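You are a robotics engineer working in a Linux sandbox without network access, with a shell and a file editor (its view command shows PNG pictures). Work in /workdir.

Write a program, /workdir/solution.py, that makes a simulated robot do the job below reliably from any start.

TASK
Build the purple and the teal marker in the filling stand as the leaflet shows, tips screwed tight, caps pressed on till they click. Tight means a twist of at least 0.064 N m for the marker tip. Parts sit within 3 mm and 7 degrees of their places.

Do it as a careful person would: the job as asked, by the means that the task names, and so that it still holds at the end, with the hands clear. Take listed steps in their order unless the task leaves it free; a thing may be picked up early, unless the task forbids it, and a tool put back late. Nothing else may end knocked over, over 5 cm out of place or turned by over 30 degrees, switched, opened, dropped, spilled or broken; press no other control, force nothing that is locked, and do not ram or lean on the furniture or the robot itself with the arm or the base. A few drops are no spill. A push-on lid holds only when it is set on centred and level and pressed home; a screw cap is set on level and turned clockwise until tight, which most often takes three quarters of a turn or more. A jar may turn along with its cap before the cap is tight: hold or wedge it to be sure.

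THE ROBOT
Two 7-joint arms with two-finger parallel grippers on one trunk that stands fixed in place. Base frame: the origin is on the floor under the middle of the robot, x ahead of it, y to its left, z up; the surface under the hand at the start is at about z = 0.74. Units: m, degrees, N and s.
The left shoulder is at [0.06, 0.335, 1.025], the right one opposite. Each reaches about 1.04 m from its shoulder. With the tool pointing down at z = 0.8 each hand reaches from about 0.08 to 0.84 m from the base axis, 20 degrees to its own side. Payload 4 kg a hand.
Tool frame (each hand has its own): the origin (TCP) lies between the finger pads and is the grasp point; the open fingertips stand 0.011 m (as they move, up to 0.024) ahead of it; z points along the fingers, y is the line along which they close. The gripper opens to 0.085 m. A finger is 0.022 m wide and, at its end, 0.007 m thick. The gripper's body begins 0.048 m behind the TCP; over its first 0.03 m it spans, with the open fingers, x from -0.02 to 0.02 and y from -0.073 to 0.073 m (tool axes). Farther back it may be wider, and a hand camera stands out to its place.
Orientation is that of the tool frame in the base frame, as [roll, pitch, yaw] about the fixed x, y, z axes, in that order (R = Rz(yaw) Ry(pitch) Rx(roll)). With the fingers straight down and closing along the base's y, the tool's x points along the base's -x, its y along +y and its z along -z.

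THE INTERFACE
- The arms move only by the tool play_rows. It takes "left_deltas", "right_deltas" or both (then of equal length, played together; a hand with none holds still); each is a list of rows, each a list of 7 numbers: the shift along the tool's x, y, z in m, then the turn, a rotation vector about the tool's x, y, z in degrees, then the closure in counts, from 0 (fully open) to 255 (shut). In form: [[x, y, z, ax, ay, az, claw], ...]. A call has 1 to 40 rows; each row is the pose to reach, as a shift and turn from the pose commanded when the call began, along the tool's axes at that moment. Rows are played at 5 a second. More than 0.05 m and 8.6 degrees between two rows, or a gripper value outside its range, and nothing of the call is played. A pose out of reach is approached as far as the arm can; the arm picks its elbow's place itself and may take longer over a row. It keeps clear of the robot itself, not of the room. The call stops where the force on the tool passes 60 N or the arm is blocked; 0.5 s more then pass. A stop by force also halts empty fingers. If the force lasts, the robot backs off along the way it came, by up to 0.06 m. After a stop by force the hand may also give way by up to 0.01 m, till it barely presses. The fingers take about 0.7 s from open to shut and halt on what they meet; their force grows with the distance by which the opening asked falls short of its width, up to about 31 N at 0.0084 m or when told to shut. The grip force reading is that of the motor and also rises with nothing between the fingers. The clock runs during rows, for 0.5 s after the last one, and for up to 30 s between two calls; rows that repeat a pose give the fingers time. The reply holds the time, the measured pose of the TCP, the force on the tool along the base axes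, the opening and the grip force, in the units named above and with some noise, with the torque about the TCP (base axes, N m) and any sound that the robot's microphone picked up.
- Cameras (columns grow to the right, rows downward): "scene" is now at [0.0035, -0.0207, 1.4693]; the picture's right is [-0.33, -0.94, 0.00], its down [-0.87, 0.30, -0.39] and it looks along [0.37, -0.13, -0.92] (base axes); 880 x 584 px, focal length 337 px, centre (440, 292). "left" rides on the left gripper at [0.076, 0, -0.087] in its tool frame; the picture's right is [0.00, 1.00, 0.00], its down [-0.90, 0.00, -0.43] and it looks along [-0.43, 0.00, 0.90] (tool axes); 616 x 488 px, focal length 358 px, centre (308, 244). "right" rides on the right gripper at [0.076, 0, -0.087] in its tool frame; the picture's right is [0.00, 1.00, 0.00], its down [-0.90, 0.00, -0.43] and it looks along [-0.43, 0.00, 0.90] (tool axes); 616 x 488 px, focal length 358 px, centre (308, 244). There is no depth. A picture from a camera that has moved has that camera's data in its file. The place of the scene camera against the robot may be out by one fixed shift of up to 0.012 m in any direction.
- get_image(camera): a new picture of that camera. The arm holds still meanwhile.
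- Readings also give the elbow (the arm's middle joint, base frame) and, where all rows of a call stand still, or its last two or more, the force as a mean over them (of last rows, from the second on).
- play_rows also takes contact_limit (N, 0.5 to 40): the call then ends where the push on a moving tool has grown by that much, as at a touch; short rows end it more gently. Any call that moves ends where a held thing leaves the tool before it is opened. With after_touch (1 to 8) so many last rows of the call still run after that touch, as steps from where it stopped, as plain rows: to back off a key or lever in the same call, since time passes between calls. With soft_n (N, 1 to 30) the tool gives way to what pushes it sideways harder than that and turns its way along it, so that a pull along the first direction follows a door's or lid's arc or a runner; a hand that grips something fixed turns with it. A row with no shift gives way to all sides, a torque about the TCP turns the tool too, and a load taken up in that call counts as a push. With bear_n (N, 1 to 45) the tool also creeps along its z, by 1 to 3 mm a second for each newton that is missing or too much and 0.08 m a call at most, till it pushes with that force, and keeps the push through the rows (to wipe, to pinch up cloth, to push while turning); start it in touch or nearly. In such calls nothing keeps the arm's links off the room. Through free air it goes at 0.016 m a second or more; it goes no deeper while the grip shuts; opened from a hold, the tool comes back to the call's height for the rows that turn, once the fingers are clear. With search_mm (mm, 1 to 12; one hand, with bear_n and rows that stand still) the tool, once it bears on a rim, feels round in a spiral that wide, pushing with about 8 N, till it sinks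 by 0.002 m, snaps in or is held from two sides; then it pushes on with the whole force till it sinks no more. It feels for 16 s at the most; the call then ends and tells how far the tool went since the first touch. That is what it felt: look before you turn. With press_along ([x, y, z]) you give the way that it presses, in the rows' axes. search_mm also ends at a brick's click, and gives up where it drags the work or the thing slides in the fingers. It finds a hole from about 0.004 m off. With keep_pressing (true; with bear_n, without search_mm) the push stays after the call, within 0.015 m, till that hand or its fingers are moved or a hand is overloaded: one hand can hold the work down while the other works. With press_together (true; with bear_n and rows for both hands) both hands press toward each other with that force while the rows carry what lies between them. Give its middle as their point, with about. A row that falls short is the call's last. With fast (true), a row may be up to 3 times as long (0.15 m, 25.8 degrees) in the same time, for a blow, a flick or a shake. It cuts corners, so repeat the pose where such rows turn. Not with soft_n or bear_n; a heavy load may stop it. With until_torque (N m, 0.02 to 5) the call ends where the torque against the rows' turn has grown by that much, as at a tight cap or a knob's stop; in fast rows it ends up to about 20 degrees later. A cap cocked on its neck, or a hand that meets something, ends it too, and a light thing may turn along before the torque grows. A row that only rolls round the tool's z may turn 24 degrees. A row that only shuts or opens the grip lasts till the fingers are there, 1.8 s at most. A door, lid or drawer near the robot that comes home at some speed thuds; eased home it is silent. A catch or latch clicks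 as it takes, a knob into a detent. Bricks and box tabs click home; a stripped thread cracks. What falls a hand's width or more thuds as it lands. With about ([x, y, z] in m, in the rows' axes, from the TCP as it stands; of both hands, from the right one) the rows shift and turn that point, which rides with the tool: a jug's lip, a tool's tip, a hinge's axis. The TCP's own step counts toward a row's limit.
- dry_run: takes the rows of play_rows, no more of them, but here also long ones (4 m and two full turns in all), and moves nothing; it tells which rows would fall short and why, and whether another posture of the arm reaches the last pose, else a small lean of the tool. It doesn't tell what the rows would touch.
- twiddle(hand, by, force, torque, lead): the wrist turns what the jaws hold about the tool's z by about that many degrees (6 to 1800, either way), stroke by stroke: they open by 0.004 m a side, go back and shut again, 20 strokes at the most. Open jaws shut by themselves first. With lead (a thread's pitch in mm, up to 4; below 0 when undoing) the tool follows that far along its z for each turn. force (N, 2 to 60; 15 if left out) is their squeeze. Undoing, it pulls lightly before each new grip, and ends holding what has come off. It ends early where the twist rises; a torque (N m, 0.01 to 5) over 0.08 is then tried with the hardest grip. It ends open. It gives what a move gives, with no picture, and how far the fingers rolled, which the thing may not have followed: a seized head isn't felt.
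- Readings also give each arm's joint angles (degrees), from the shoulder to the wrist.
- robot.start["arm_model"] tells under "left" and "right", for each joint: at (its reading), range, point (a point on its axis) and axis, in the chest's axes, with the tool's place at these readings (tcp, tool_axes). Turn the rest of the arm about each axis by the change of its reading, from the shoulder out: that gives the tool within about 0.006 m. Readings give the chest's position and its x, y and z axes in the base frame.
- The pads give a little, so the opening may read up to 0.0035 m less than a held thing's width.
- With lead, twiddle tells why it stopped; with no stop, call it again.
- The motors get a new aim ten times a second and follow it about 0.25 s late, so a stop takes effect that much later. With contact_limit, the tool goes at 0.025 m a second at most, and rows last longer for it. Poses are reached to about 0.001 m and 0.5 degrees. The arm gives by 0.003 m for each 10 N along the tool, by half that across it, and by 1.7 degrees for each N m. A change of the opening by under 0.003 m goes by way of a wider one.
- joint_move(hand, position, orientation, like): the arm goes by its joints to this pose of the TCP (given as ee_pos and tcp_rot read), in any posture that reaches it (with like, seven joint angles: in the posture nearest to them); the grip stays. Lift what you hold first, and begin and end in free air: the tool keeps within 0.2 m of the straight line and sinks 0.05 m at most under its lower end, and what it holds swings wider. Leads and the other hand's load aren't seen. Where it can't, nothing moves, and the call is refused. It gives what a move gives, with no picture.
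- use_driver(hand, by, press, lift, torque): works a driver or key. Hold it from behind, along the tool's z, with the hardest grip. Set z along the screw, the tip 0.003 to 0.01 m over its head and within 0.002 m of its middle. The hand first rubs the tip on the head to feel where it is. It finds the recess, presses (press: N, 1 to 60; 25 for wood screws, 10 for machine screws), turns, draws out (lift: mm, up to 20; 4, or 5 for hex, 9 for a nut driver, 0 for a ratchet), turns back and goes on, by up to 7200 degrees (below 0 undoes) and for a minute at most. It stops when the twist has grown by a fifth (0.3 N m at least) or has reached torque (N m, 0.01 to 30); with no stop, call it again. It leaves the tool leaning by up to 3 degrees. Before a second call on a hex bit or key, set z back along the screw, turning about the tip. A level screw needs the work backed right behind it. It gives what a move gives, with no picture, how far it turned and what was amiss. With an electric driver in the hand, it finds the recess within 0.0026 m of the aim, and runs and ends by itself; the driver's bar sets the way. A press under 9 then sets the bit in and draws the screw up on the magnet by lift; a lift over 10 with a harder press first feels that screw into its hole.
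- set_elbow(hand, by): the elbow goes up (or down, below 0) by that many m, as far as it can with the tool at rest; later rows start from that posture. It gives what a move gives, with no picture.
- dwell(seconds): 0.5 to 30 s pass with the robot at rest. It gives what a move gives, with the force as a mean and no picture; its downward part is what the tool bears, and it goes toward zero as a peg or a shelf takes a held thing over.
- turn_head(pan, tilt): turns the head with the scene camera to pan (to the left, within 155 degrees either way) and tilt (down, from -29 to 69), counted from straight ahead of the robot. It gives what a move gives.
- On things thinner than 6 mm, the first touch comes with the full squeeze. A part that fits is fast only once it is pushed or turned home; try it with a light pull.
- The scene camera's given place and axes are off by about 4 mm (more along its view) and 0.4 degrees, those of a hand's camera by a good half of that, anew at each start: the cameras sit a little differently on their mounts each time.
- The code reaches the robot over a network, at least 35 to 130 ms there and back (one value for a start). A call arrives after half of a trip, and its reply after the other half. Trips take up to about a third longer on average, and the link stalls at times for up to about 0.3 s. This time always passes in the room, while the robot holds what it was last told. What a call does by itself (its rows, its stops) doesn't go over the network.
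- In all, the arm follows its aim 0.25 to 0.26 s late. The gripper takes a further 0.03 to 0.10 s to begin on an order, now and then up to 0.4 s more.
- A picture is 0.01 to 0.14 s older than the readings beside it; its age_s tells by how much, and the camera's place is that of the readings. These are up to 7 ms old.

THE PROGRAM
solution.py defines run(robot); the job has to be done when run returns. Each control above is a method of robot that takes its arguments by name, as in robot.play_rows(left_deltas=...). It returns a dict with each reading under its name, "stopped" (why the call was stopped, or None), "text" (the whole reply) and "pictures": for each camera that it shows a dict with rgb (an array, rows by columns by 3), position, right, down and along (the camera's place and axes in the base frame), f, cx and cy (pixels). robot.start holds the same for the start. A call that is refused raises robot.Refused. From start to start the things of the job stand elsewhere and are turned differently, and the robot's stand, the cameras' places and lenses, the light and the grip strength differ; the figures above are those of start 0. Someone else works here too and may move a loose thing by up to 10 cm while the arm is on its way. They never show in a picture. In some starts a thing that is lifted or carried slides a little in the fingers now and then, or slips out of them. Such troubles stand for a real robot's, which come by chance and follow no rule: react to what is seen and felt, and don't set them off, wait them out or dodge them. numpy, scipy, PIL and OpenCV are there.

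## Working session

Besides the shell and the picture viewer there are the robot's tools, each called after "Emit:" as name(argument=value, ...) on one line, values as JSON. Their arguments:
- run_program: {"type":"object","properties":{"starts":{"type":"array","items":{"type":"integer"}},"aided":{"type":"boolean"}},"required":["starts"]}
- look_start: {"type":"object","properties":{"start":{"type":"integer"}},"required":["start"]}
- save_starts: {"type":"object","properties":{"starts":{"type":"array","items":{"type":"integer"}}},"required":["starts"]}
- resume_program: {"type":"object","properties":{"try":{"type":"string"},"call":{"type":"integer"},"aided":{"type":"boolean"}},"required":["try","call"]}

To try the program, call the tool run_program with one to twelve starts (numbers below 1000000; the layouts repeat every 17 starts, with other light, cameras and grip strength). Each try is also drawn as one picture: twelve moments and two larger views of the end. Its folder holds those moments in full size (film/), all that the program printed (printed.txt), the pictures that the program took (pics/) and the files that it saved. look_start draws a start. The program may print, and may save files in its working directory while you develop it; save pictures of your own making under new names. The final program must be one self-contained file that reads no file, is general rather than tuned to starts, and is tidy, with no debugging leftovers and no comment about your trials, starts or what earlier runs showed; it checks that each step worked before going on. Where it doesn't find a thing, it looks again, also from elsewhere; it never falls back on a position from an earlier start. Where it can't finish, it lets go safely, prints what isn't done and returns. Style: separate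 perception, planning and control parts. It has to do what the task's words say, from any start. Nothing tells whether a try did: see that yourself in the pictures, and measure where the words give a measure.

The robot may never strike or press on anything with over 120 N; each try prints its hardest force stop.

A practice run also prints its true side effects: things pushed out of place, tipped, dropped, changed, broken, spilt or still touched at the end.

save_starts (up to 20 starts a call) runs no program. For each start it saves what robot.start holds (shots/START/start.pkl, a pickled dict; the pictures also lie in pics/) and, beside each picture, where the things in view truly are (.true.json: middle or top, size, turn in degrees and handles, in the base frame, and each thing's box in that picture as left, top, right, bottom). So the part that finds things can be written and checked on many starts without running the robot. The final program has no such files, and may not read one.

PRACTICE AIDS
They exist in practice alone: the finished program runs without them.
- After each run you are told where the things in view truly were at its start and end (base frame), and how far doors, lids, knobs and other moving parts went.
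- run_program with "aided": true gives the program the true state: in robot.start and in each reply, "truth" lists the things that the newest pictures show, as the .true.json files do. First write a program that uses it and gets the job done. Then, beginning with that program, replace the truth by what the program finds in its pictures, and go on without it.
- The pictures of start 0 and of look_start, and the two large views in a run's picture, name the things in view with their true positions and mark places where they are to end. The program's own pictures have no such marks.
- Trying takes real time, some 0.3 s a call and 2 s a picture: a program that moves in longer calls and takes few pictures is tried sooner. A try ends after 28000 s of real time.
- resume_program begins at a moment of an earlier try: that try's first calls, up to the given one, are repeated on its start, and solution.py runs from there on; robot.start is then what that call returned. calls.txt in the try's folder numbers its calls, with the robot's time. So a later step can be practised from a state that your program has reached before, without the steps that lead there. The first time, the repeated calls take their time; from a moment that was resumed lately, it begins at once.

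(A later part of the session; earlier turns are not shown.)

```bash
cd /workdir; cat src/10_geometry.py src/20_models.py src/30_pictures.py src/31_fitting.py
```

```text
"""Builds the purple and the teal marker in the filling stand.

The file has five parts: geometry, models of the things and of the hand, perception (what is
where), planning (how to take, carry and set it), and control (the arms and the job itself).
Poses are 4 x 4 matrices in the base frame; lengths are in metres and angles in degrees.
"""
import itertools
from contextlib import suppress
from dataclasses import dataclass, replace
from functools import cached_property, partial

import cv2
import numpy as np
from scipy.ndimage import median_filter
from scipy.optimize import least_squares
from scipy.spatial.transform import Rotation

# ======================================================================================
# Geometry
# ======================================================================================

UP = np.array([0.0, 0.0, 1.0])
POINTING_DOWN = np.diag([-1.0, 1.0, -1.0, 1.0])


def unit(vector):
    return vector / max(np.linalg.norm(vector), 1e-12)


def cross(a, b):
    return np.array([a[1] * b[2] - a[2] * b[1], a[2] * b[0] - a[0] * b[2], a[0] * b[1] - a[1] * b[0]])


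def wrap(angle):
    return (angle + 180.0) % 360.0 - 180.0


def angle_about(axis, first, second):
    """The angle from one vector to another, about an axis square to both."""
    return np.degrees(np.arctan2(cross(first, second) @ axis, first @ second))


def shift(x=0.0, y=0.0, z=0.0):
    pose = np.eye(4)
    pose[:3, 3] = x, y, z
    return pose


def turn(x=0.0, y=0.0, z=0.0):
    """The turn by a rotation vector."""
    pose = np.eye(4)
    pose[:3, :3] = cv2.Rodrigues(np.radians([x, y, z]))[0]
    return pose


def swing(start, end):
    """The shortest turn that takes one unit vector to another."""
    axis = cross(start, end)
    return turn(*unit(axis) * np.degrees(np.arctan2(np.linalg.norm(axis), start @ end)))


def inverse(pose):
    result = np.eye(4)
    result[:3, :3] = pose[:3, :3].T
    result[:3, 3] = -pose[:3, 3] @ pose[:3, :3]
    return result


def transform(pose, points):
    return np.asarray(points) @ pose[:3, :3].T + pose[:3, 3]


def placed(pose, position):
    """The same orientation at another position."""
    result = pose.copy()
    result[:3, 3] = position
    return result


def raised(pose, height):
    return shift(z=height) @ pose


def turn_vector(pose):
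    return Rotation.from_matrix(pose[:3, :3]).as_rotvec(degrees=True)


def gap(first, second):
    """The distance and the angle between two poses."""
    step = inverse(first) @ second
    return np.linalg.norm(step[:3, 3]), np.linalg.norm(turn_vector(step))


def blend(first, second, share):
    step = inverse(first) @ second
    return first @ shift(*step[:3, 3] * share) @ turn(*turn_vector(step) * share)


def heading(vector):
    return np.degrees(np.arctan2(vector[1], vector[0]))


def box(xs, ys, zs):
    return np.array(list(itertools.product(xs, ys, zs)), float)


def lathe(*profile, sides=32):
    """The corners of a body of revolution about z, from (radius, height) pairs."""
    angles = np.arange(sides) * 2 * np.pi / sides
    return np.array([[r * np.cos(a), r * np.sin(a), z] for r, z in profile for a in angles])


def lattice(xs, ys, zs, spacing):
    """Points that fill a box."""
    ticks = [np.linspace(a, b, int(np.ceil(abs(b - a) / spacing)) + 1) for a, b in (xs, ys, zs)]
    return np.stack(np.meshgrid(*ticks), -1).reshape(-1, 3)


# ======================================================================================
# Models of the things and of the hand
# ======================================================================================

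COLOURS = ("purple", "teal")
NOMINAL_TABLE = 0.74


def other_colour(colour):
    return COLOURS[1 - COLOURS.index(colour)]


@dataclass(frozen=True, eq=False)
class Kind:
    """A kind of part. Its frame lies in the middle of its foot, with z along its axis.
    Heights in the marker count from the stand's top."""
    name: str
    width: float
    length: float
    mouth: float       # height of the rim that its foot has to pass
    landing: float     # height of its foot where it comes to rest when set in
    seat: float        # height of its foot in the finished marker
    guard: float       # how low the fingertips may go there
    front: float       # how near to its foot the fingers take it
    waist: float       # where they take it only to lay it elsewhere
    spins: tuple       # turns about its axis that make no difference
    pieces: tuple      # convex pieces: (corners, whether the piece has the marker's colour)


ANY_SPIN = tuple(range(0, 360, 15))
BARREL = Kind(
    "barrel", width=0.021, length=0.086, mouth=0.0, landing=-0.030, seat=-0.030, guard=0.003,
    front=0.036, waist=0.040, spins=(0, 90, 180, 270), pieces=(
        (np.vstack([box((-half, half), (-half, half), (z,)) for half, z in
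                    ((0.0093, 0.0), (0.0105, 0.0012), (0.0104, 0.0757))]), True),
        (lathe((0.0084, 0.0757), (0.0084, 0.085), (0.0077, 0.086)), True)))
CARTRIDGE = Kind(
    "cartridge", width=0.012, length=0.088, mouth=0.056, landing=-0.018, seat=-0.018, guard=0.059,
    front=0.062, waist=0.044, spins=ANY_SPIN, pieces=(
        (lathe((0.0043, 0.0), (0.00605, 0.0017), (0.00605, 0.008)), False),
        (lathe((0.00605, 0.008), (0.00605, 0.080)), True),
        (lathe((0.00605, 0.080), (0.00605, 0.0863), (0.0043, 0.088)), False)))
TIP = Kind(
    "tip", width=0.0233, length=0.055, mouth=0.056, landing=0.052, seat=0.0463, guard=0.049,
    front=0.005, waist=0.014, spins=ANY_SPIN, pieces=(
        (lathe((0.01165, 0.0), (0.01165, 0.027), (0.0102, 0.0284)), True),
        (lathe((0.008, 0.0284), (0.008, 0.038), (0.0045, 0.046)), False),
        (lathe((0.0025, 0.046), (0.0025, 0.054), sides=12), True)))
CAP = Kind(
    "cap", width=0.0226, length=0.033, mouth=0.082, landing=0.0745, seat=0.0745, guard=0.076,
    front=0.007, waist=0.016, spins=ANY_SPIN, pieces=(
        (lathe((0.0113, 0.0), (0.0113, 0.0318)), True),
        (lathe((0.0113, 0.0318), (0.0103, 0.033)), True)))
THREAD_PITCH = 0.002
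BUILD_ORDER = (BARREL, CARTRIDGE, TIP, CAP)

# The stand's frame lies in the middle of its top, with x from the purple to the teal socket.
STAND_SIZE = (0.150, 0.075, 0.038)
SOCKET_X = {"purple": -0.040, "teal": 0.040}
PATCHES = {colour: box((x - 0.016, x + 0.016), (-0.034, -0.017), (0.0004,))
           for colour, x in SOCKET_X.items()}
BLOCK_HEIGHT = 0.028
BLOCK_FLOOR = 0.006
LEAFLET_SLOPE = 1.5


@dataclass(frozen=True, eq=False)
class Piece:
    """A convex piece of a thing, in the base frame."""
    corners: np.ndarray
    colour: str
    coloured: bool              # whether it has that colour or is black or white
    buried: float = -np.inf     # the height at which it disappears in a hole


@dataclass(frozen=True, eq=False)
class Part:
    kind: Kind
    colour: str
    pose: np.ndarray
    bare: tuple = (0.0, 1.0)    # the stretch of its axis that no other thing covers

    def __str__(self):
        return f"{self.colour} {self.kind.name}"

    @property
    def key(self):
        return self.kind, self.colour

    def at(self, pose):
        return replace(self, pose=pose)

    def pieces(self):
        """The pieces that show."""
        pieces = []
        buried = self.pose[2, 3] + self.bare[0] if self.bare[0] else -np.inf
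        for corners, coloured in self.kind.pieces:
            heights = np.minimum(np.maximum(corners[:, 2], self.bare[0]), self.bare[1])
            if np.ptp(heights) > 0.001:
                pieces.append(Piece(transform(self.pose, np.c_[corners[:, :2], heights]),
                                    self.colour, coloured, buried))
        return pieces

    def corners(self):
        return transform(self.pose, np.vstack([corners for corners, _ in self.kind.pieces]))

    def solids(self):
        return [self.corners()]

    def middle(self):
        return transform(self.pose, UP * self.kind.length / 2)

    def lying(self):
        return abs(self.pose[2, 2]) < 0.7


def stacked(parts):
    """The parts of a marker, each cut down to what shows of it."""
    result = []
    for index, part in enumerate(parts):
        sunk = part.kind.mouth - part.kind.seat if part.kind in (BARREL, CARTRIDGE) else 0.0
        covers = [(inverse(part.pose) @ above.pose)[2, 3]
                  for above in parts[index + 1:] if above.kind in (TIP, CAP)]
        result.append(replace(part, bare=(sunk, min(covers, default=1.0))))
    return result


@dataclass(frozen=True, eq=False)
class Stand:
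    pose: np.ndarray
    built: tuple = ()           # the parts that stand in it, with poses in its own frame

    def at(self, pose):
        return replace(self, pose=pose)

    def marker(self, colour):
        return [part.at(self.pose @ part.pose) for part in self.built if part.colour == colour]

    def with_marker(self, colour, parts):
        return replace(self, built=(
            *(part for part in self.built if part.colour != colour),
            *(part.at(inverse(self.pose) @ part.pose) for part in stacked(parts))))

    def seat(self, kind, colour):
        """A part as it sits in the finished marker."""
        barrel = self.marker(colour)[:1] if kind is not BARREL else []
        base = barrel[0].pose if barrel else self.pose @ shift(x=SOCKET_X[colour], z=BARREL.seat)
        return Part(kind, colour, base @ shift(z=kind.seat - BARREL.seat))

    def spans(self, point):
        """Whether a point lies over or under the stand's top."""
        return bool(np.all(np.abs(transform(inverse(self.pose), point)[:2]) < np.divide(STAND_SIZE[:2], 2)))

    def height_of(self, part):
        return part.pose[2, 3] - self.pose[2, 3]

    def parts(self):
        return [part for colour in COLOURS for part in self.marker(colour)]

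    def pieces(self):
        return ([Piece(transform(self.pose, PATCHES[colour]), colour, True) for colour in COLOURS]
                + [piece for part in self.parts() for piece in part.pieces()])

    def solids(self):
        x, y, z = STAND_SIZE
        body = transform(self.pose, box((-x / 2, x / 2), (-y / 2, y / 2), (-z, 0.0)))
        return [body] + [part.corners() for part in self.parts()]

    def middle(self):
        return self.pose[:3, 3]


@dataclass
class Scene:
    """What is known about the table."""
    table: float
    clutter: np.ndarray         # how high unknown things may stand over the table
    stand: Stand | None
    loose: dict                 # the parts that lie about, by (kind, colour)

    def things(self, without=None):
        stands = [self.stand] if self.stand else []
        return stands + [part for key, part in self.loose.items() if key != without]


FULL_OPENING = 0.0853
PAD_HALF_WIDTH = 0.011
CAMERA_IN_TOOL = np.array([0.076, 0.0, -0.087])
CAMERA_AXIS = np.array([-0.431, 0.0, 0.902])
WRIST_BEHIND_TCP = 0.31


def fingertip_reach(opening):
    """How far the fingertips stand ahead of the TCP."""
    return np.sqrt(0.0575 ** 2 - (opening / 2 - 0.0057) ** 2) - 0.033


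def finger_boxes(opening):
    """The pads and their links, as (x, y, z) ranges in the tool frame."""
    tip, inner = fingertip_reach(opening), opening / 2
    one_side = [((-0.011, 0.011), (inner, inner + 0.007), (tip - 0.018, tip)),
                ((-0.011, 0.011), (inner, inner + 0.013), (tip - 0.038, tip - 0.018)),
                ((-0.019, 0.019), (inner, inner + 0.021), (tip - 0.046, tip - 0.037)),
                ((-0.019, 0.019), (inner, inner + 0.033), (-0.048, tip - 0.045)),
                ((-0.020, 0.020), (0.006, 0.073), (-0.078, -0.048))]
    return one_side + [(xs, (-ys[1], -ys[0]), zs) for xs, ys, zs in one_side]


def fingertips(opening):
    """The front corners of the pads, in the tool frame."""
    return box((-PAD_HALF_WIDTH, PAD_HALF_WIDTH), (-opening / 2, opening / 2),
               (fingertip_reach(opening),))


HAND_BODY = np.vstack([
    lattice((-0.038, 0.038), (-0.066, 0.066), (-0.100, -0.076), 0.012),
    lattice((0.055, 0.097), (-0.020, 0.020), (-0.108, -0.066), 0.010),
    lattice((-0.078, -0.035), (-0.022, 0.022), (-0.125, -0.085), 0.012),
    lattice((0.040, 0.088), (-0.048, 0.048), (-0.178, -0.132), 0.016),
    lathe(*[(0.047, -z) for z in np.arange(0.10, 0.37, 0.02)], sides=16)])


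def hand_points(opening):
    """Points all over the hand and the wrist, in the tool frame."""
    fingers = [lattice(*ranges, 0.006 if ranges[0][1] < 0.015 else 0.011)
               for ranges in finger_boxes(opening)]
    return np.vstack(fingers + [HAND_BODY])


# ======================================================================================
# Perception: pictures
# ======================================================================================

TABLE_CHROMA = np.array([0.09, 0.0])    # what the table is white-balanced to
COLOUR_THRESHOLD = 0.28


def chroma(rgb):
    """Green against magenta and red against blue, whatever the brightness."""
    r, g, b = np.moveaxis(np.log(rgb + 6), -1, 0)
    return np.stack([g - (r + b) / 2, r - b], -1)


def colour_score(rgb, colour):
    """About 0.6 on a part of that colour and under 0.2 on anything else."""
    r, g, b = np.moveaxis(rgb, -1, 0)
    if colour == "teal":
        excess = np.minimum(g, 1.1 * b) - r
    else:
        excess = 1.1 * (np.minimum(b, 1.6 * r) - g - np.maximum(r - b, 0))
    return excess / (np.maximum(np.maximum(r, g), b) + 10)


def hull(pixels):
    return cv2.convexHull(pixels.astype(np.float32))[:, 0]


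def fill(image, polygon, value):
    cv2.fillConvexPoly(image, np.round(polygon * 16).astype(np.int32), value, shift=4)


def disc(radius):
    return cv2.getStructuringElement(cv2.MORPH_ELLIPSE, (2 * radius + 1,) * 2)


def grown(mask, radius):
    return cv2.dilate(mask.astype(np.uint8), disc(radius)) > 0


def outside_by(polygon, pixels):
    """How far each pixel lies outside a convex polygon; below zero inside."""
    sides = np.roll(polygon, -1, 0) - polygon
    normals = np.c_[sides[:, 1], -sides[:, 0]] / (np.linalg.norm(sides, axis=1)[:, None] + 1e-9)
    return (pixels @ normals.T - np.sum(normals * polygon, 1)).max(1)


class Camera:
    """What is learnt about a hand camera: its colour cast and how it sits on its mount."""

    def __init__(self, picture, tool):
        pose = shift(*picture["position"])
        pose[:3, :3] = np.column_stack([picture[axis] for axis in ("right", "down", "along")])
        self.mount = inverse(tool) @ pose
        self.mount[:3, :3] = Rotation.from_matrix(self.mount[:3, :3]).as_matrix()
        self.gains = np.ones(3, np.float32)
        self.edge_bias = 0.3
        self.calibrated = False
        view = View(picture, self, tool)
        pixels = view.project(lattice((0.25, 0.75), (-0.4, 0.4), (NOMINAL_TABLE,) * 2, 0.01))
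        upper = view.contains(pixels) & (pixels[:, 1] < view.centre[1] + 40)
        green, red = np.median(chroma(view.sample(pixels[None, upper])[0]), 0) - TABLE_CHROMA
        self.gains = np.exp([-red / 2, -green, red / 2]).astype(np.float32)


class View:
    """One picture, with the pose, the opening and the load of the hand that took it."""
< truncated lines 415-430 >
...f, point):
        return np.linalg.norm(point - self.pose[:3, 3])

    def project(self, points):
        local = transform(inverse(self.pose), points)
        return self.centre + self.focal * local[..., :2] / np.maximum(local[..., 2:], 0.02)

    def at_height(self, pixel, height):
        """Where the ray through a pixel meets a level plane."""
        ray = self.pose[:3, :3] @ np.append((pixel - self.centre) / self.focal, 1.0)
        return self.pose[:3, 3] + ray * (height - self.pose[2, 3]) / min(ray[2], -0.05)

    def contains(self, pixels, margin=3):
        return np.all((pixels >= margin) & (pixels <= self.size - 1 - margin), axis=-1)

    def sample(self, pixels, image=None):
        pixels = pixels.astype(np.float32)
        return cv2.remap(self.rgb if image is None else image, pixels[..., 0], pixels[..., 1],
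                         cv2.INTER_LINEAR, borderMode=cv2.BORDER_REPLICATE)

    @cached_property
    def fingers(self):
        """The pixels that the hand and its load may cover."""
        solids = [box(*ranges) for ranges in finger_boxes(self.opening)]
        if self.load:
            solids += self.load.solids()
        mask = np.zeros(self.rgb.shape[:2], np.uint8)
        for corners in solids:
            fill(mask, hull(self.project(transform(self.tool, corners))), 1)
        return grown(mask, 6)

    @cached_property
    def colours(self):
        smooth = cv2.GaussianBlur(self.rgb, (0, 0), 0.7)
        return {colour: colour_score(smooth, colour) > COLOUR_THRESHOLD for colour in COLOURS}

    @cached_property
    def contours(self):
        """For each pixel, a vector of length up to one that tells how clear an edge runs through
        it. Its angle is twice that of the edge's normal."""
        smooth = cv2.GaussianBlur(self.rgb, (0, 0), 0.8)
        slopes = (cv2.Sobel(smooth, -1, 1, 0) + 1j * cv2.Sobel(smooth, -1, 0, 1)) / (smooth + 40)
        doubled = np.sum(slopes ** 2, -1) / (np.sum(np.abs(slopes) ** 2, -1) + 0.8 ** 2)
        return np.dstack([doubled.real, doubled.imag]).astype(np.float32)

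    @cached_property
    def tint(self):
        return chroma(cv2.GaussianBlur(self.rgb, (0, 0), 1.2)) - TABLE_CHROMA

    @cached_property
    def table(self):
        """The pixels that show bare table."""
        other = np.any(np.abs(self.tint) > (0.04, 0.28), axis=-1) | self.fingers
        return grown(~grown(other, 4), 4)

    @cached_property
    def wood(self):
        """The pixels that show a wooden block or board."""
        other = (self.tint[..., 1] < 0.35) | (self.tint[..., 0] > 0.1) | self.fingers
        return grown(~grown(other, 4), 4)


# ======================================================================================
# Perception: fitting the models to pictures
# ======================================================================================

class Silhouette:
    """A convex piece of a thing as one view shows it."""

    def __init__(self, view, thing, piece):
        pixels = view.project(piece.corners)
        order = cv2.convexHull(pixels.astype(np.float32), returnPoints=False)[:, 0]
        self.thing, self.colour, self.coloured = thing, piece.colour, piece.coloured
        self.corners, self.polygon, self.buried = piece.corners[order], pixels[order], piece.buried
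        self.distance = view.distance(piece.corners.mean(0))

    def near(self, low, high):
        return np.all(self.polygon.max(0) > low) and np.all(self.polygon.min(0) < high)

    def outline(self, spacing=2.5):
        """Points along the outline, and the outward directions there in the picture."""
        sides = np.roll(self.polygon, -1, 0) - self.polygon
        lengths = np.linalg.norm(sides, axis=1) + 1e-9
        ends = np.cumsum(lengths)
        marks = np.arange(spacing / 2, ends[-1], max(spacing, ends[-1] / 150))
        side = np.searchsorted(ends, marks)
        share = (1 - (ends[side] - marks) / lengths[side])[:, None]
        points = (1 - share) * self.corners[side] + share * np.roll(self.corners, -1, 0)[side]
        return points, np.c_[sides[side, 1], -sides[side, 0]] / lengths[side, None]


def silhouettes(view, things):
    """The pieces of the things, from far to near."""
    pieces = [Silhouette(view, thing, piece) for thing in things for piece in thing.pieces()]
    return sorted(pieces, key=lambda piece: -piece.distance)


def find_edges(view, pixels, normals, colour, reach):
    """Looks along each normal for the place where the colour ends, to a fraction of a pixel.
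    Returns the distances to those places and whether each one was found."""
    offsets = np.arange(-reach - 3, reach + 3.01, 0.5)
    profiles = view.sample(pixels[:, None] + offsets[None, :, None] * normals[:, None])
    score = np.clip(colour_score(profiles, colour), 0, 0.6)
    drop = (score[:, :-12] + score[:, 2:-10] + score[:, 4:-8]
            - score[:, 8:-4] - score[:, 10:-2] - score[:, 12:])
    best = np.argmax(drop - 0.3 * np.abs(offsets[6:-6]) / reach, 1)
    row = np.arange(len(pixels))
    window = profiles[row[:, None], best[:, None] + np.arange(13)]
    inner, outer = window[:, :3].mean(1), window[:, -3:].mean(1)
    found = ((colour_score(inner, colour) > COLOUR_THRESHOLD + 0.03)
             & (colour_score(outer, colour) < COLOUR_THRESHOLD - 0.03) & (drop[row, best] > 0.55))
    contrast = inner - outer
    cover = (np.einsum("nkc,nc->nk", window - outer[:, None], contrast)
             / (np.sum(contrast ** 2, 1)[:, None] + 1e-6))
    return offsets[best + 6] + (np.clip(cover[:, 2:11], -0.1, 1.1).sum(1) - 4.5) / 2, found


def find_contours(view, pixels, normals, reach):
    """Like find_edges, but for the sharpest change of any kind: a glancing view of a glossy part
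    shows reflections in place of its colour."""
    offsets = np.arange(-reach - 1, reach + 1.01, 0.5)
    along = np.array([-1.0, 0.0, 1.0])[:, None, None, None] * (normals[:, ::-1] * [1, -1])[:, None]
    profiles = np.log(40 + np.mean([
        view.sample(pixels[:, None] + offsets[None, :, None] * normals[:, None] + step)
        for step in along], 0))
    change = np.linalg.norm(profiles[:, 3:] - profiles[:, :-3], axis=-1)
    middles = offsets[:-3] + 0.75
    best = 1 + np.argmax((change * (1 - 0.4 * np.abs(middles) / reach))[:, 1:-1], 1)
    before, peak, after = change[np.arange(len(pixels))[:, None], best[:, None] + (-1, 0, 1)].T
    fraction = np.clip((after - before) / np.maximum(4 * peak - 2 * (before + after), 1e-6), -1, 1)
    return middles[best] + fraction / 2, (peak > 0.1) & (peak >= np.maximum(before, after) - 0.01)


def outlines(view, things, others, sharp):
    """For each piece of the things: the points of its outline that the view can show, and the
    directions there that lead out of the colour. Plain pieces count only against a colour,
    unless any sharp edge will do."""
    pieces = silhouettes(view, [*things, *others])
    for piece in pieces:
        if piece.thing not in things or not piece.near(0, view.size):
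            continue
        points, normals = piece.outline()
        pixels = view.project(points)
        clear = view.contains(pixels, 5) & (points[:, 2] > piece.buried + 0.001)
        if not view.holds(piece.thing):
            clear[clear] = ~view.fingers[tuple(np.round(pixels[clear]).astype(int).T[::-1])]
        on_colour = np.zeros(len(points), bool)
        for other in pieces:
            if other is piece or not other.near(pixels.min(0) - 3, pixels.max(0) + 3):
                continue
            outside = outside_by(other.polygon, pixels + 1.5 * normals)
            same = other.coloured and other.colour == piece.colour
            if same and not piece.coloured and other.distance > piece.distance:
                on_colour |= outside < -1.5
            elif other.distance < piece.distance or (same and not sharp):
                clear &= outside > 1.5
        if not piece.coloured:
            clear, normals = clear & (on_colour | sharp), -normals
        if clear.any():
            yield piece, points[clear], normals[clear]


class Edges:
    """The edges of some things in one view, paired with points of their models."""

    def __init__(self, view, things, others, reach, sharp):
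        self.view, self.sharp, self.expected, self.groups = view, sharp, 0, []
        for piece, points, normals in outlines(view, things, others, sharp):
            pixels = view.project(points)
            offsets, found = (find_contours(view, pixels, normals, reach) if sharp
                              else find_edges(view, pixels, normals, piece.colour, reach))
            self.expected += len(points)
            self.groups.append((things.index(piece.thing),
                                transform(inverse(piece.thing.pose), points[found]),
                                (pixels + offsets[:, None] * normals)[found], normals[found]))

    def errors(self, things):
        return np.concatenate([np.zeros(0)] + [
            np.sum((self.view.project(transform(things[index].pose, points)) - pixels) * normals, 1)
            for index, points, pixels, normals in self.groups
        ]) - (0.0 if self.sharp else self.view.camera.edge_bias)


@dataclass
class Fit:
    things: list
    matched: np.ndarray     # for each view, how many edge points lie on the fitted outline
    expected: np.ndarray    # and how many should

    @property
    def thing(self):
        return self.things[-1]

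    def share(self):
        return self.matched.sum() / max(self.expected.sum(), 30)

    def good(self):
        return self.share() >= 0.42 and np.all(self.matched + 10 >= 0.25 * self.expected)


def fit_edges(model, count, views, others=(), reaches=(8, 4, 2), sharp=(), start=0.0):
    """Fits model(values) -> things to the views. The values count in standard deviations.
    Each round looks so many pixels far: first for where the colour ends, then for sharp edges."""
    def residuals(trial):
        things = model(trial)
        errors = np.concatenate([edge.errors(things) for edge in edges])
        return np.r_[np.sign(errors) * slack * np.sqrt(np.log1p((errors / slack) ** 2)), trial]

    values = np.zeros(count) + start
    for index, reach in enumerate((*reaches, *sharp)):
        edges = [Edges(view, model(values), others, reach, index >= len(reaches)) for view in views]
        slack = reach / 4
        values = least_squares(residuals, values, method="lm", max_nfev=30 * count, ftol=1e-4).x
    things = model(values)
    matched = [np.sum(np.abs(edge.errors(things)) < 0.7 * reach) for edge in edges]
    return Fit(things, np.array(matched), np.array([edge.expected for edge in edges]))


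def nudge(frame, values, spread):
    """A small motion along and about the axes of a frame, as a motion in the base frame."""
    amounts = values * np.array(spread)
    return frame @ shift(*amounts[:3]) @ turn(*amounts[3:]) @ inverse(frame)


def refine(thing, views, others, spread, frame=None, **options):
    """Fits one thing. The spread tells how far it may be off along and about the frame's axes."""
    frame = shift(*thing.middle()) if frame is None else frame
    return fit_edges(lambda values: [thing.at(nudge(frame, values, spread) @ thing.pose)],
                     6, views, others, **options)


ON_THE_LEVEL = (0.01, 0.01, 0.0, 0.0, 0.0, 10.0)


def refine_resting(part, views, others, **options):
    """Fits a part that stays on its floor. An upright round one has no turn to be seen."""
    turns = part.lying() or part.kind is BARREL
    return refine(part, views, others, (*ON_THE_LEVEL[:5], ON_THE_LEVEL[5] * turns), **options)


class Overlap:
    """How well one view shows a thing's pieces of a colour where they should be."""
    COLOURED, PLAIN, HIDDEN = 1, 2, 3

    def __init__(self, view, thing, colour, others=()):
        pieces = silhouettes(view, [thing, *others])
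        own = [piece for piece in pieces if piece.thing is thing and piece.colour == colour]
        pixels = np.vstack([piece.polygon for piece in own])
        low = np.maximum(pixels.min(0).astype(int) - 8, 0)
        high = np.minimum(pixels.max(0).astype(int) + 10, view.size)
        self.area = self.score = self.filled = self.on_table = 0.0
        self.seen = False
        if np.any(high - low < 10):
            return
        window = np.s_[low[1]:high[1], low[0]:high[0]]
        labels = np.zeros((high - low)[::-1], np.uint8)
        explained = np.zeros_like(labels)
        for piece in pieces:
            if piece in own:
                fill(labels, piece.polygon - low, self.COLOURED if piece.coloured else self.PLAIN)
            elif piece.near(low, high):
                fill(labels, piece.polygon - low, self.HIDDEN)
                fill(explained, piece.polygon - low, int(piece.coloured and piece.colour == colour))
        labels[(explained > 0) & (labels == self.COLOURED)] = self.HIDDEN
        labels[view.fingers[window]] = self.HIDDEN
        inside, plain, hidden = (labels == k for k in (self.COLOURED, self.PLAIN, self.HIDDEN))
        body = inside | plain
        self.area = inside.sum()
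        whole = max(cv2.contourArea(piece.polygon.astype(np.float32)) for piece in own)
        self.seen = body.sum() > max(0.4 * whole, 60)
        if not self.seen:
            return
        coloured, table = view.colours[colour][window], view.table[window]
        around = grown(body, 8) & ~body
        hits = np.sum(inside & coloured) + np.sum(plain & ~coloured & ~table)
        self.filled = hits / body.sum()
        self.score = hits / (body.sum() + np.sum(coloured & around & ~grown(hidden, 2)))
        self.on_table = np.mean(table[around])
        self.centroid = np.argwhere(inside if inside.any() else body).mean(0)[::-1] + low


def agreement(thing, colour, views, others=()):
    """The overlap score over all views that see the thing, from 0 to 1, with the worst quarter
    left out (something may stand in front). It takes two views."""
    overlaps = [Overlap(view, thing, colour, others) for view in views]
    scores = sorted(overlap.score for overlap in overlaps if overlap.seen)
    return np.mean(scores[len(scores) // 4:]) if len(scores) > 1 else 0.0


def calibrate(camera, stand, views, others, known_height):
    """Finds how the camera sits on its mount from views of the stand's two patches."""
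    def model(values):
        camera.mount = start @ nudge(np.eye(4), values[6:12], (0.003,) * 3 + (0.3,) * 3)
        camera.edge_bias = 0.3 + 0.1 * values[12]
        spread = (0.01, 0.01, 0.0 if known_height else 0.003, 0.0, 0.0, 5.0)
        return [stand.at(nudge(shift(*stand.middle()), values[:6], spread) @ stand.pose)]

    start = camera.mount
    fit = fit_edges(model, 13, views, others, reaches=(12, 6, 3, 2))
    seen = fit.expected > 30
    camera.calibrated = bool(seen.sum() > 2 and np.all(fit.matched[seen] > fit.expected[seen] / 2))
    if not camera.calibrated:
        camera.mount = start
    return fit.thing
```

```bash
cd /workdir; sed -n 66,90p src/30_pictures.py; cat src/32_finding.py src/33_checking.py
```

```text
class View:
    """One picture, with the pose, the opening and the load of the hand that took it."""

    def __init__(self, picture, camera, tool, opening=FULL_OPENING, load=None):
        self.camera, self.tool, self.opening, self.load = camera, tool, opening, load
        self.rgb = np.asarray(picture["rgb"], np.float32) * camera.gains
        self.size = np.array(self.rgb.shape[1::-1])
        self.focal = picture["f"]
        self.centre = np.array([picture["cx"], picture["cy"]]) - 0.5

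    @property
    def pose(self):
        return self.tool @ self.camera.mount

    def holds(self, thing):
        return bool(self.load) and isinstance(thing, Part) and thing.key == self.load.key

    def distance(self, point):
        return np.linalg.norm(point - self.pose[:3, 3])

    def project(self, points):
        local = transform(inverse(self.pose), points)
        return self.centre + self.focal * local[..., :2] / np.maximum(local[..., 2:], 0.02)


# ======================================================================================
# Perception: finding the things
# ======================================================================================

def blobs(view, colour, ignored=False):
    """The patches of a colour: middle, area, and direction of the long axis, in pixels."""
    mask = (view.colours[colour] & ~(view.fingers | ignored)).astype(np.uint8)
    count, labels, stats, middles = cv2.connectedComponentsWithStats(mask)
    for label in range(1, count):
        left, top, width, height, area = stats[label]
        if area >= 40:
            spots = np.argwhere(labels[top:top + height, left:left + width] == label)[:, ::-1]
            yield middles[label], area, np.linalg.eigh(np.cov(spots.T))[1][:, 1]


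def find_stand(views, table, built):
    """The stand with what is built in it, by its two patches. None if it is not seen."""
    top = table + STAND_SIZE[2]
    guesses = []
    for view in views:
        spots = [[view.at_height(middle, top) for middle, _, _ in blobs(view, colour)]
                 for colour in COLOURS]
        for purple, teal in itertools.product(*spots):
            if abs(np.linalg.norm(teal - purple) - 0.08) < 0.012 and teal[0] + purple[0] < 2 * STAND_LIMIT:
                pose = shift(*(purple + teal) / 2) @ turn(z=heading(teal - purple))
                guesses.append(Stand(pose @ shift(y=-PATCHES["teal"][:, 1].mean()), built))

    def score(stand):
        return min(agreement(stand, colour, views) for colour in COLOURS)

    fitted = [refine(stand, views, (), ON_THE_LEVEL).thing
              for stand in sorted(guesses, key=score, reverse=True)[:3]]
    best = max(fitted, key=score, default=None)
    return best if best and score(best) > 0.5 else None


def resting_parts(kind, colour, floor, direction):
    """The ways in which a part can rest on a level surface; lying, it points along a heading."""
    if kind is CARTRIDGE:
        yield Part(kind, colour, shift(z=floor + BLOCK_FLOOR), (BLOCK_HEIGHT - BLOCK_FLOOR, 1.0))
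    else:
        yield Part(kind, colour, shift(z=floor))
    for way in (direction, direction + 180):
        yield Part(kind, colour, shift(z=floor + kind.width / 2) @ turn(z=way) @ turn(y=90))


def guess_parts(view, kind, colour, floor, others):
    """Parts that would explain a patch of colour in one view."""
    for middle, area, axis in blobs(view, colour):
        spot = view.at_height(middle, floor + kind.width / 2)
        direction = heading(view.at_height(middle + axis, spot[2]) - spot)
        if not (WORK_AREA[0] < spot[0] < WORK_AREA[1] and WORK_AREA[2] < spot[1] < WORK_AREA[3]):
            continue
        for part in resting_parts(kind, colour, floor, direction):
            body = next(piece.corners for piece in part.pieces() if piece.coloured).mean(0)
            part = part.at(shift(*view.at_height(middle, body[2]) - body) @ part.pose)
            overlap = Overlap(view, part, colour, others)
            if overlap.seen and 0.5 * overlap.area < area < 1.7 * overlap.area:
                error = view.at_height(middle, body[2]) - view.at_height(overlap.centroid, body[2])
                yield part.at(shift(*error) @ part.pose)


def find_parts(wanted, views, stand):
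    """Finds as many of the wanted (kind, colour) as it can, on the table or on the stand's top."""
    candidates, others = [], [stand]
    top = stand.pose[2, 3]
    for (kind, colour), floor in itertools.product(wanted, (top - STAND_SIZE[2], top)):
        guesses = []
        for view in views:
            for part in guess_parts(view, kind, colour, floor, others):
                if stand.spans(part.middle()) == (floor == top) and not any(
                        np.linalg.norm(part.middle() - other.middle()) < 0.003
                        and part.pose[:3, 2] @ other.pose[:3, 2] > 0.99 for other in guesses):
                    guesses.append(part)
        guesses.sort(key=lambda part: -agreement(part, colour, views, others))
        candidates += [refine_resting(part, views, others, reaches=(6, 3)).thing
                       for part in guesses[:4]]

    def score(part):
        rivals = [other for other in found.values() if other.key != part.key]
        known = [*others, *rivals]
        on_sheet = part.middle()[0] > FAR_PART and max(
            Overlap(view, part, part.colour, known).on_table for view in views) < 0.15
        taken = any(np.linalg.norm(part.middle() - other.middle()) < 0.015 for other in rivals)
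        return 0.0 if on_sheet or taken else agreement(part, part.colour, views, known)

    # The clearest part is settled first; a second round judges each in the light of all others.
    found = {}
    for _ in range(2):
        remaining = candidates
        while remaining:
            scores = [score(part) for part in remaining]
            best = remaining[int(np.argmax(scores))]
            found.pop(best.key, None)
            if max(scores) > 0.6:
                found[best.key] = best
            remaining = [part for part in remaining if part.key != best.key]
    return found


WORK_AREA = (0.15, 1.0, -0.55, 0.60)
NEAR_EDGE = 0.30     # nothing tall stands between the robot and this x
FAR_PART = 0.70      # the leaflet stands beyond this x
STAND_LIMIT = 0.77   # and what looks like the stand beyond this x is its drawing there
TALL = 0.6
CELL = 0.0025
GRID = (round((WORK_AREA[1] - WORK_AREA[0]) / CELL), round((WORK_AREA[3] - WORK_AREA[2]) / CELL))


def cells(points):
    """The (row, column) of the height maps that each point lies over, as fractions."""
    return (np.asarray(points)[..., :2] - (WORK_AREA[0], WORK_AREA[2])) / CELL


def cell_under(points):
    """The index into the height maps for each point."""
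    return tuple(np.clip(np.round(cells(points)).astype(int), 0, np.subtract(GRID, 1)).T)


def footprint(corners):
    mask = np.zeros(GRID, np.uint8)
    fill(mask, hull(cells(corners)[:, ::-1]), 1)
    return mask > 0


def behind_leaflet(heights):
    """How far each cell lies behind the foot of the leaflet, which leans at the table's far side."""
    inward = heights[:round((FAR_PART - WORK_AREA[0]) / CELL):-1]
    depths = 1 + np.cumsum(np.where(inward > 0.002, 1, -2), axis=0).argmax(0)
    return CELL * (np.arange(-GRID[0], 0)[:, None] + median_filter(depths, 61, mode="nearest"))


def without_specks(heights):
    """Narrow gaps between known things are hard to see into; nothing stands in them."""
    heights = cv2.morphologyEx(heights, cv2.MORPH_OPEN, np.ones((3, 3), np.uint8))
    taken = (heights > 0).view(np.uint8)
    labels = cv2.connectedComponents(taken)[1]
    return heights * np.isin(labels, labels[cv2.erode(taken, np.ones((5, 5), np.uint8)) > 0])


def map_clutter(views, table, known, earlier):
    """How high the things that are not known may stand. A place is free where some view sees bare
    table through it, or low wooden things below it. What no view clears counts as tall, and what
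    none shows is as an earlier map has it."""
    def plan_of(view, mask, level):
        lens = np.array([[view.focal, 0, view.centre[0]], [0, view.focal, view.centre[1]], [0, 0, 1]])
        plane = np.array([[0, CELL, WORK_AREA[0]], [CELL, 0, WORK_AREA[2]],
                          [0, 0, table + level], [0, 0, 1]])
        return cv2.warpPerspective(mask.view(np.uint8), lens @ (inverse(view.pose) @ plane)[:3],
                                   GRID[::-1], flags=cv2.INTER_NEAREST | cv2.WARP_INVERSE_MAP)

    heights, mirrors = np.full(GRID, TALL, np.float32), np.zeros(GRID, np.float32)
    for level in np.arange(0.15, -0.001, -0.005):
        low = level < BLOCK_HEIGHT
        free = sum(plan_of(view, view.table if low else view.table | view.wood, level)
                   for view in views) > 0
        heights[free] = level
        if level < 0.05:
            # The sides of a shiny thing mirror the table, so only its top fails to clear.
            looks = sum(plan_of(view, ~view.fingers, level) for view in views)
            mirrors = np.maximum(mirrors, (level + 0.005) * (~free & (looks > 1)), dtype=np.float32)
    heights = np.minimum(heights, np.where(looks > 0, TALL, earlier))
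    behind = behind_leaflet(heights)
    heights = np.maximum(heights, mirrors * (behind < -0.035))
    heights[behind >= 0] = 0.005 + LEAFLET_SLOPE * behind[behind >= 0]
    before_table = heights[:round((NEAR_EDGE - WORK_AREA[0]) / CELL)]
    np.minimum(before_table, 0.05, out=before_table)
    for corners in (corners for thing in known for corners in thing.solids()):
        heights[grown(footprint(corners), 3)] = 0.0
    return without_specks(heights)


# ======================================================================================
# Perception: keeping track of the things
# ======================================================================================

# A thing is sought by its colour first or, since a glancing view shows little of that, by edges alone.
FAR_OR_NEAR = (dict(reaches=(12, 6, 3), sharp=(3, 2)), dict(reaches=(), sharp=(4, 3, 2)))
HARDLY_MOVED = (0.0004, 0.0004, 0.0, 0.0, 0.0, 0.4)
SOCKET_PLAY = 0.0005


def is_missing(thing, colour, view, others):
    """Whether a view shows that a thing is not in its place. A glancing one can't."""
    overlap = Overlap(view, thing, colour, others)
    steep = unit(view.pose[:3, 3] - thing.middle())[2] > 0.45
    return steep and overlap.seen and overlap.filled < 0.3


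def scene_changed(scene, view, near):
    """Whether a view shows that a thing has left its place or come close to a point."""
    things = scene.things()
    if any(is_missing(scene.stand, colour, view, scene.loose.values()) for colour in COLOURS) or any(
            is_missing(part, part.colour, view, scene.things(key))
            for key, part in scene.loose.items()):
        return True
    known = np.zeros(view.rgb.shape[:2], np.uint8)
    for piece in silhouettes(view, things):
        fill(known, piece.polygon, 1)
    for colour in COLOURS:
        for middle, area, _ in blobs(view, colour, ignored=grown(known, 8)):
            spot = view.at_height(middle, scene.table + 0.015)
            size = area * (view.distance(spot) / view.focal) ** 2
            if (size > 0.01 ** 2 and np.linalg.norm((spot - near)[:2]) < 0.15
                    and scene.clutter[cell_under(spot)] == 0):
                return True
    return False


def track_resting(part, views, others):
    """The exact pose of a loose part. None if the last view doesn't show it near its place."""
    fit = max((refine_resting(part, views, others, **rounds) for rounds in FAR_OR_NEAR), key=Fit.share)
    overlap = Overlap(views[-1], fit.thing, part.colour, others)
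    there = overlap.score > 0.7 or fit.good() and (overlap.filled > 0.25 or not overlap.seen)
    return fit.thing if there else None


def between_pads(held):
    """A part's pose in the tool frame once the pads have centred it and turned it square."""
    axis = unit(held.pose[:3, 2] * [1, 0, 1])
    across = np.array([0.0, np.copysign(1.0, held.pose[1, 1]), 0.0])
    pose = np.eye(4)
    pose[:3, :3] = np.column_stack([cross(across, axis), across, axis])
    return Part(*held.key, placed(pose, held.middle() * [1, 0, 1] - axis * held.kind.length / 2))


def outline_support(view, part, shifts):
    """How much of a held part's outline lies on edges, with its colour inside, for each shift.
    Each end counts as much as the two sides."""
    pieces, points, normals = zip(*outlines(view, [part], (), sharp=True))
    coloured = np.repeat([piece.coloured for piece in pieces], [len(own) for own in points])
    pixels, normals = view.project(np.vstack(points) + shifts[:, None]), np.vstack(normals)
    edges, doubled = view.sample(pixels, view.contours), (normals @ (1, 1j)) ** 2
    clear = np.maximum(edges[..., 0] * doubled.real + edges[..., 1] * doubled.imag, 0)
    inside, outside = (view.sample(pixels + reach * normals, view.colours[part.colour].view(np.uint8))
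                       for reach in (-3, 3))
    facing = 1 + np.round(0.9 * normals[:, 1]).astype(int)
    return (clear + 0.3 * coloured * (1.0 * inside - outside)) @ (1 / np.bincount(facing)[facing]) / 3


def displacement(first, second):
    """How far the corners of a part lie apart in two poses, on average."""
    return np.linalg.norm(first.corners() - second.corners(), axis=1).mean()


def track_held(view):
    """The pose of the hand's load in the tool frame. It can slide and turn between the pads; the
    less it has to have moved to fit the view, the better. None if it is not seen there."""
    pads = view.tool @ shift(z=0.012)
    part = view.load.at(view.tool @ view.load.pose)

    def moved(amounts):
        return part.at(nudge(pads, amounts, 1.0) @ part.pose)

    def merit(trial):
        slide = 1000 * displacement(part, trial)
        return outline_support(view, trial, np.zeros((1, 3)))[0] - 0.1 * np.log1p(slide) - 0.01 * slide

    def fitted(amounts):
        play = 0.0003 + displacement(part, moved(amounts)) / 4
        spread = np.array([play, 0.0003, play, 0.2, 1000 * play, 0.2])
        return refine(part, [view], (), spread, frame=pads, reaches=(), sharp=(3, 2, 1.5),
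                      start=amounts / spread)

    shifts = lattice((-0.012, 0.012), (0.0, 0.0), (-0.012, 0.018), 0.0006)
    guesses = []
    for angle in range(-30, 31, 2):
        supports = outline_support(view, moved(np.r_[0, 0, 0, 0, angle, 0]), shifts @ pads[:3, :3].T)
        guesses.append(np.r_[shifts[np.argmax(supports)], 0, angle, 0])
    guesses.sort(key=lambda amounts: -merit(moved(amounts)))
    fits = [fitted(amounts) for amounts in (np.zeros(6), *guesses[:6])]
    best = max((fit for fit in fits if fit.share() >= 0.4), default=None,
               key=lambda fit: merit(fit.thing) + fit.share() / 2 + 0.05 * (fit is fits[0]))
    return best and part.at(inverse(view.tool) @ best.thing.pose)


def visibility(view, stand, colour):
    """How many points of outline a view can show of the stand; those of one marker count double."""
    return sum(len(points) * (1 + (piece.colour == colour))
               for piece, points, _ in outlines(view, [stand], (), sharp=False))


def fit_marker(stand, colour, views, others, top_spread=0.0):
    """Fits the stand, the play of one marker in its socket, and the height of its top part.
    Returns the stand and the fit."""
    def model(spread, values):
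        motion = nudge(shift(*stand.middle()), values[:6], spread)
        play = shift(*SOCKET_PLAY * np.tanh(values[6:8]))
        parts = [part.at(play @ motion @ placed(part.pose, [*socket[:2], part.pose[2, 3]]))
                 for part in stand.marker(colour)]
        parts[-1:] = [part.at(raised(part.pose, values[8] * top_spread)) for part in parts[-1:]]
        return [rest.at(motion @ rest.pose), *stacked(parts)]

    rest, socket = stand.with_marker(colour, []), stand.seat(BARREL, colour).pose[:3, 3]
    far, near = (fit_edges(partial(model, spread), 9, views, others, **rounds)
                 for spread, rounds in zip((ON_THE_LEVEL, HARDLY_MOVED), FAR_OR_NEAR))
    fit = far if far.share() > near.share() + 0.03 else near
    return fit.things[0].with_marker(colour, fit.things[1:]), fit


def measure_top(stand, colour, views, others):
    """The stand with the top part of one marker at the height where the views show it.
    None if that part is not on the marker."""
    def lifted(height):
        *below, top = stand.marker(colour)
        pose = raised(stand.seat(top.kind, colour).pose, height)
        return stand.with_marker(colour, [*below, top.at(pose)])

    def score(trial):
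        return agreement(trial, colour, views, others)

    guess = max(map(lifted, np.arange(0.0, 0.021, 0.002)), key=score)
    stand, fit = fit_marker(guess, colour, views, others, top_spread=0.003)
    below = stand.marker(colour)[:-1]
    without = score(stand.with_marker(colour, below)) if below else 0.0
    return stand if fit.good() and score(stand) > max(without, 0.6) else None


def find_on_marker(key, views, stand):
    """The stand with a part that has dropped into its place. None if it has not."""
    kind, colour = key
    stand = stand.with_marker(colour, [*stand.marker(colour), stand.seat(kind, colour)])
    return measure_top(stand, colour, views, ())
```

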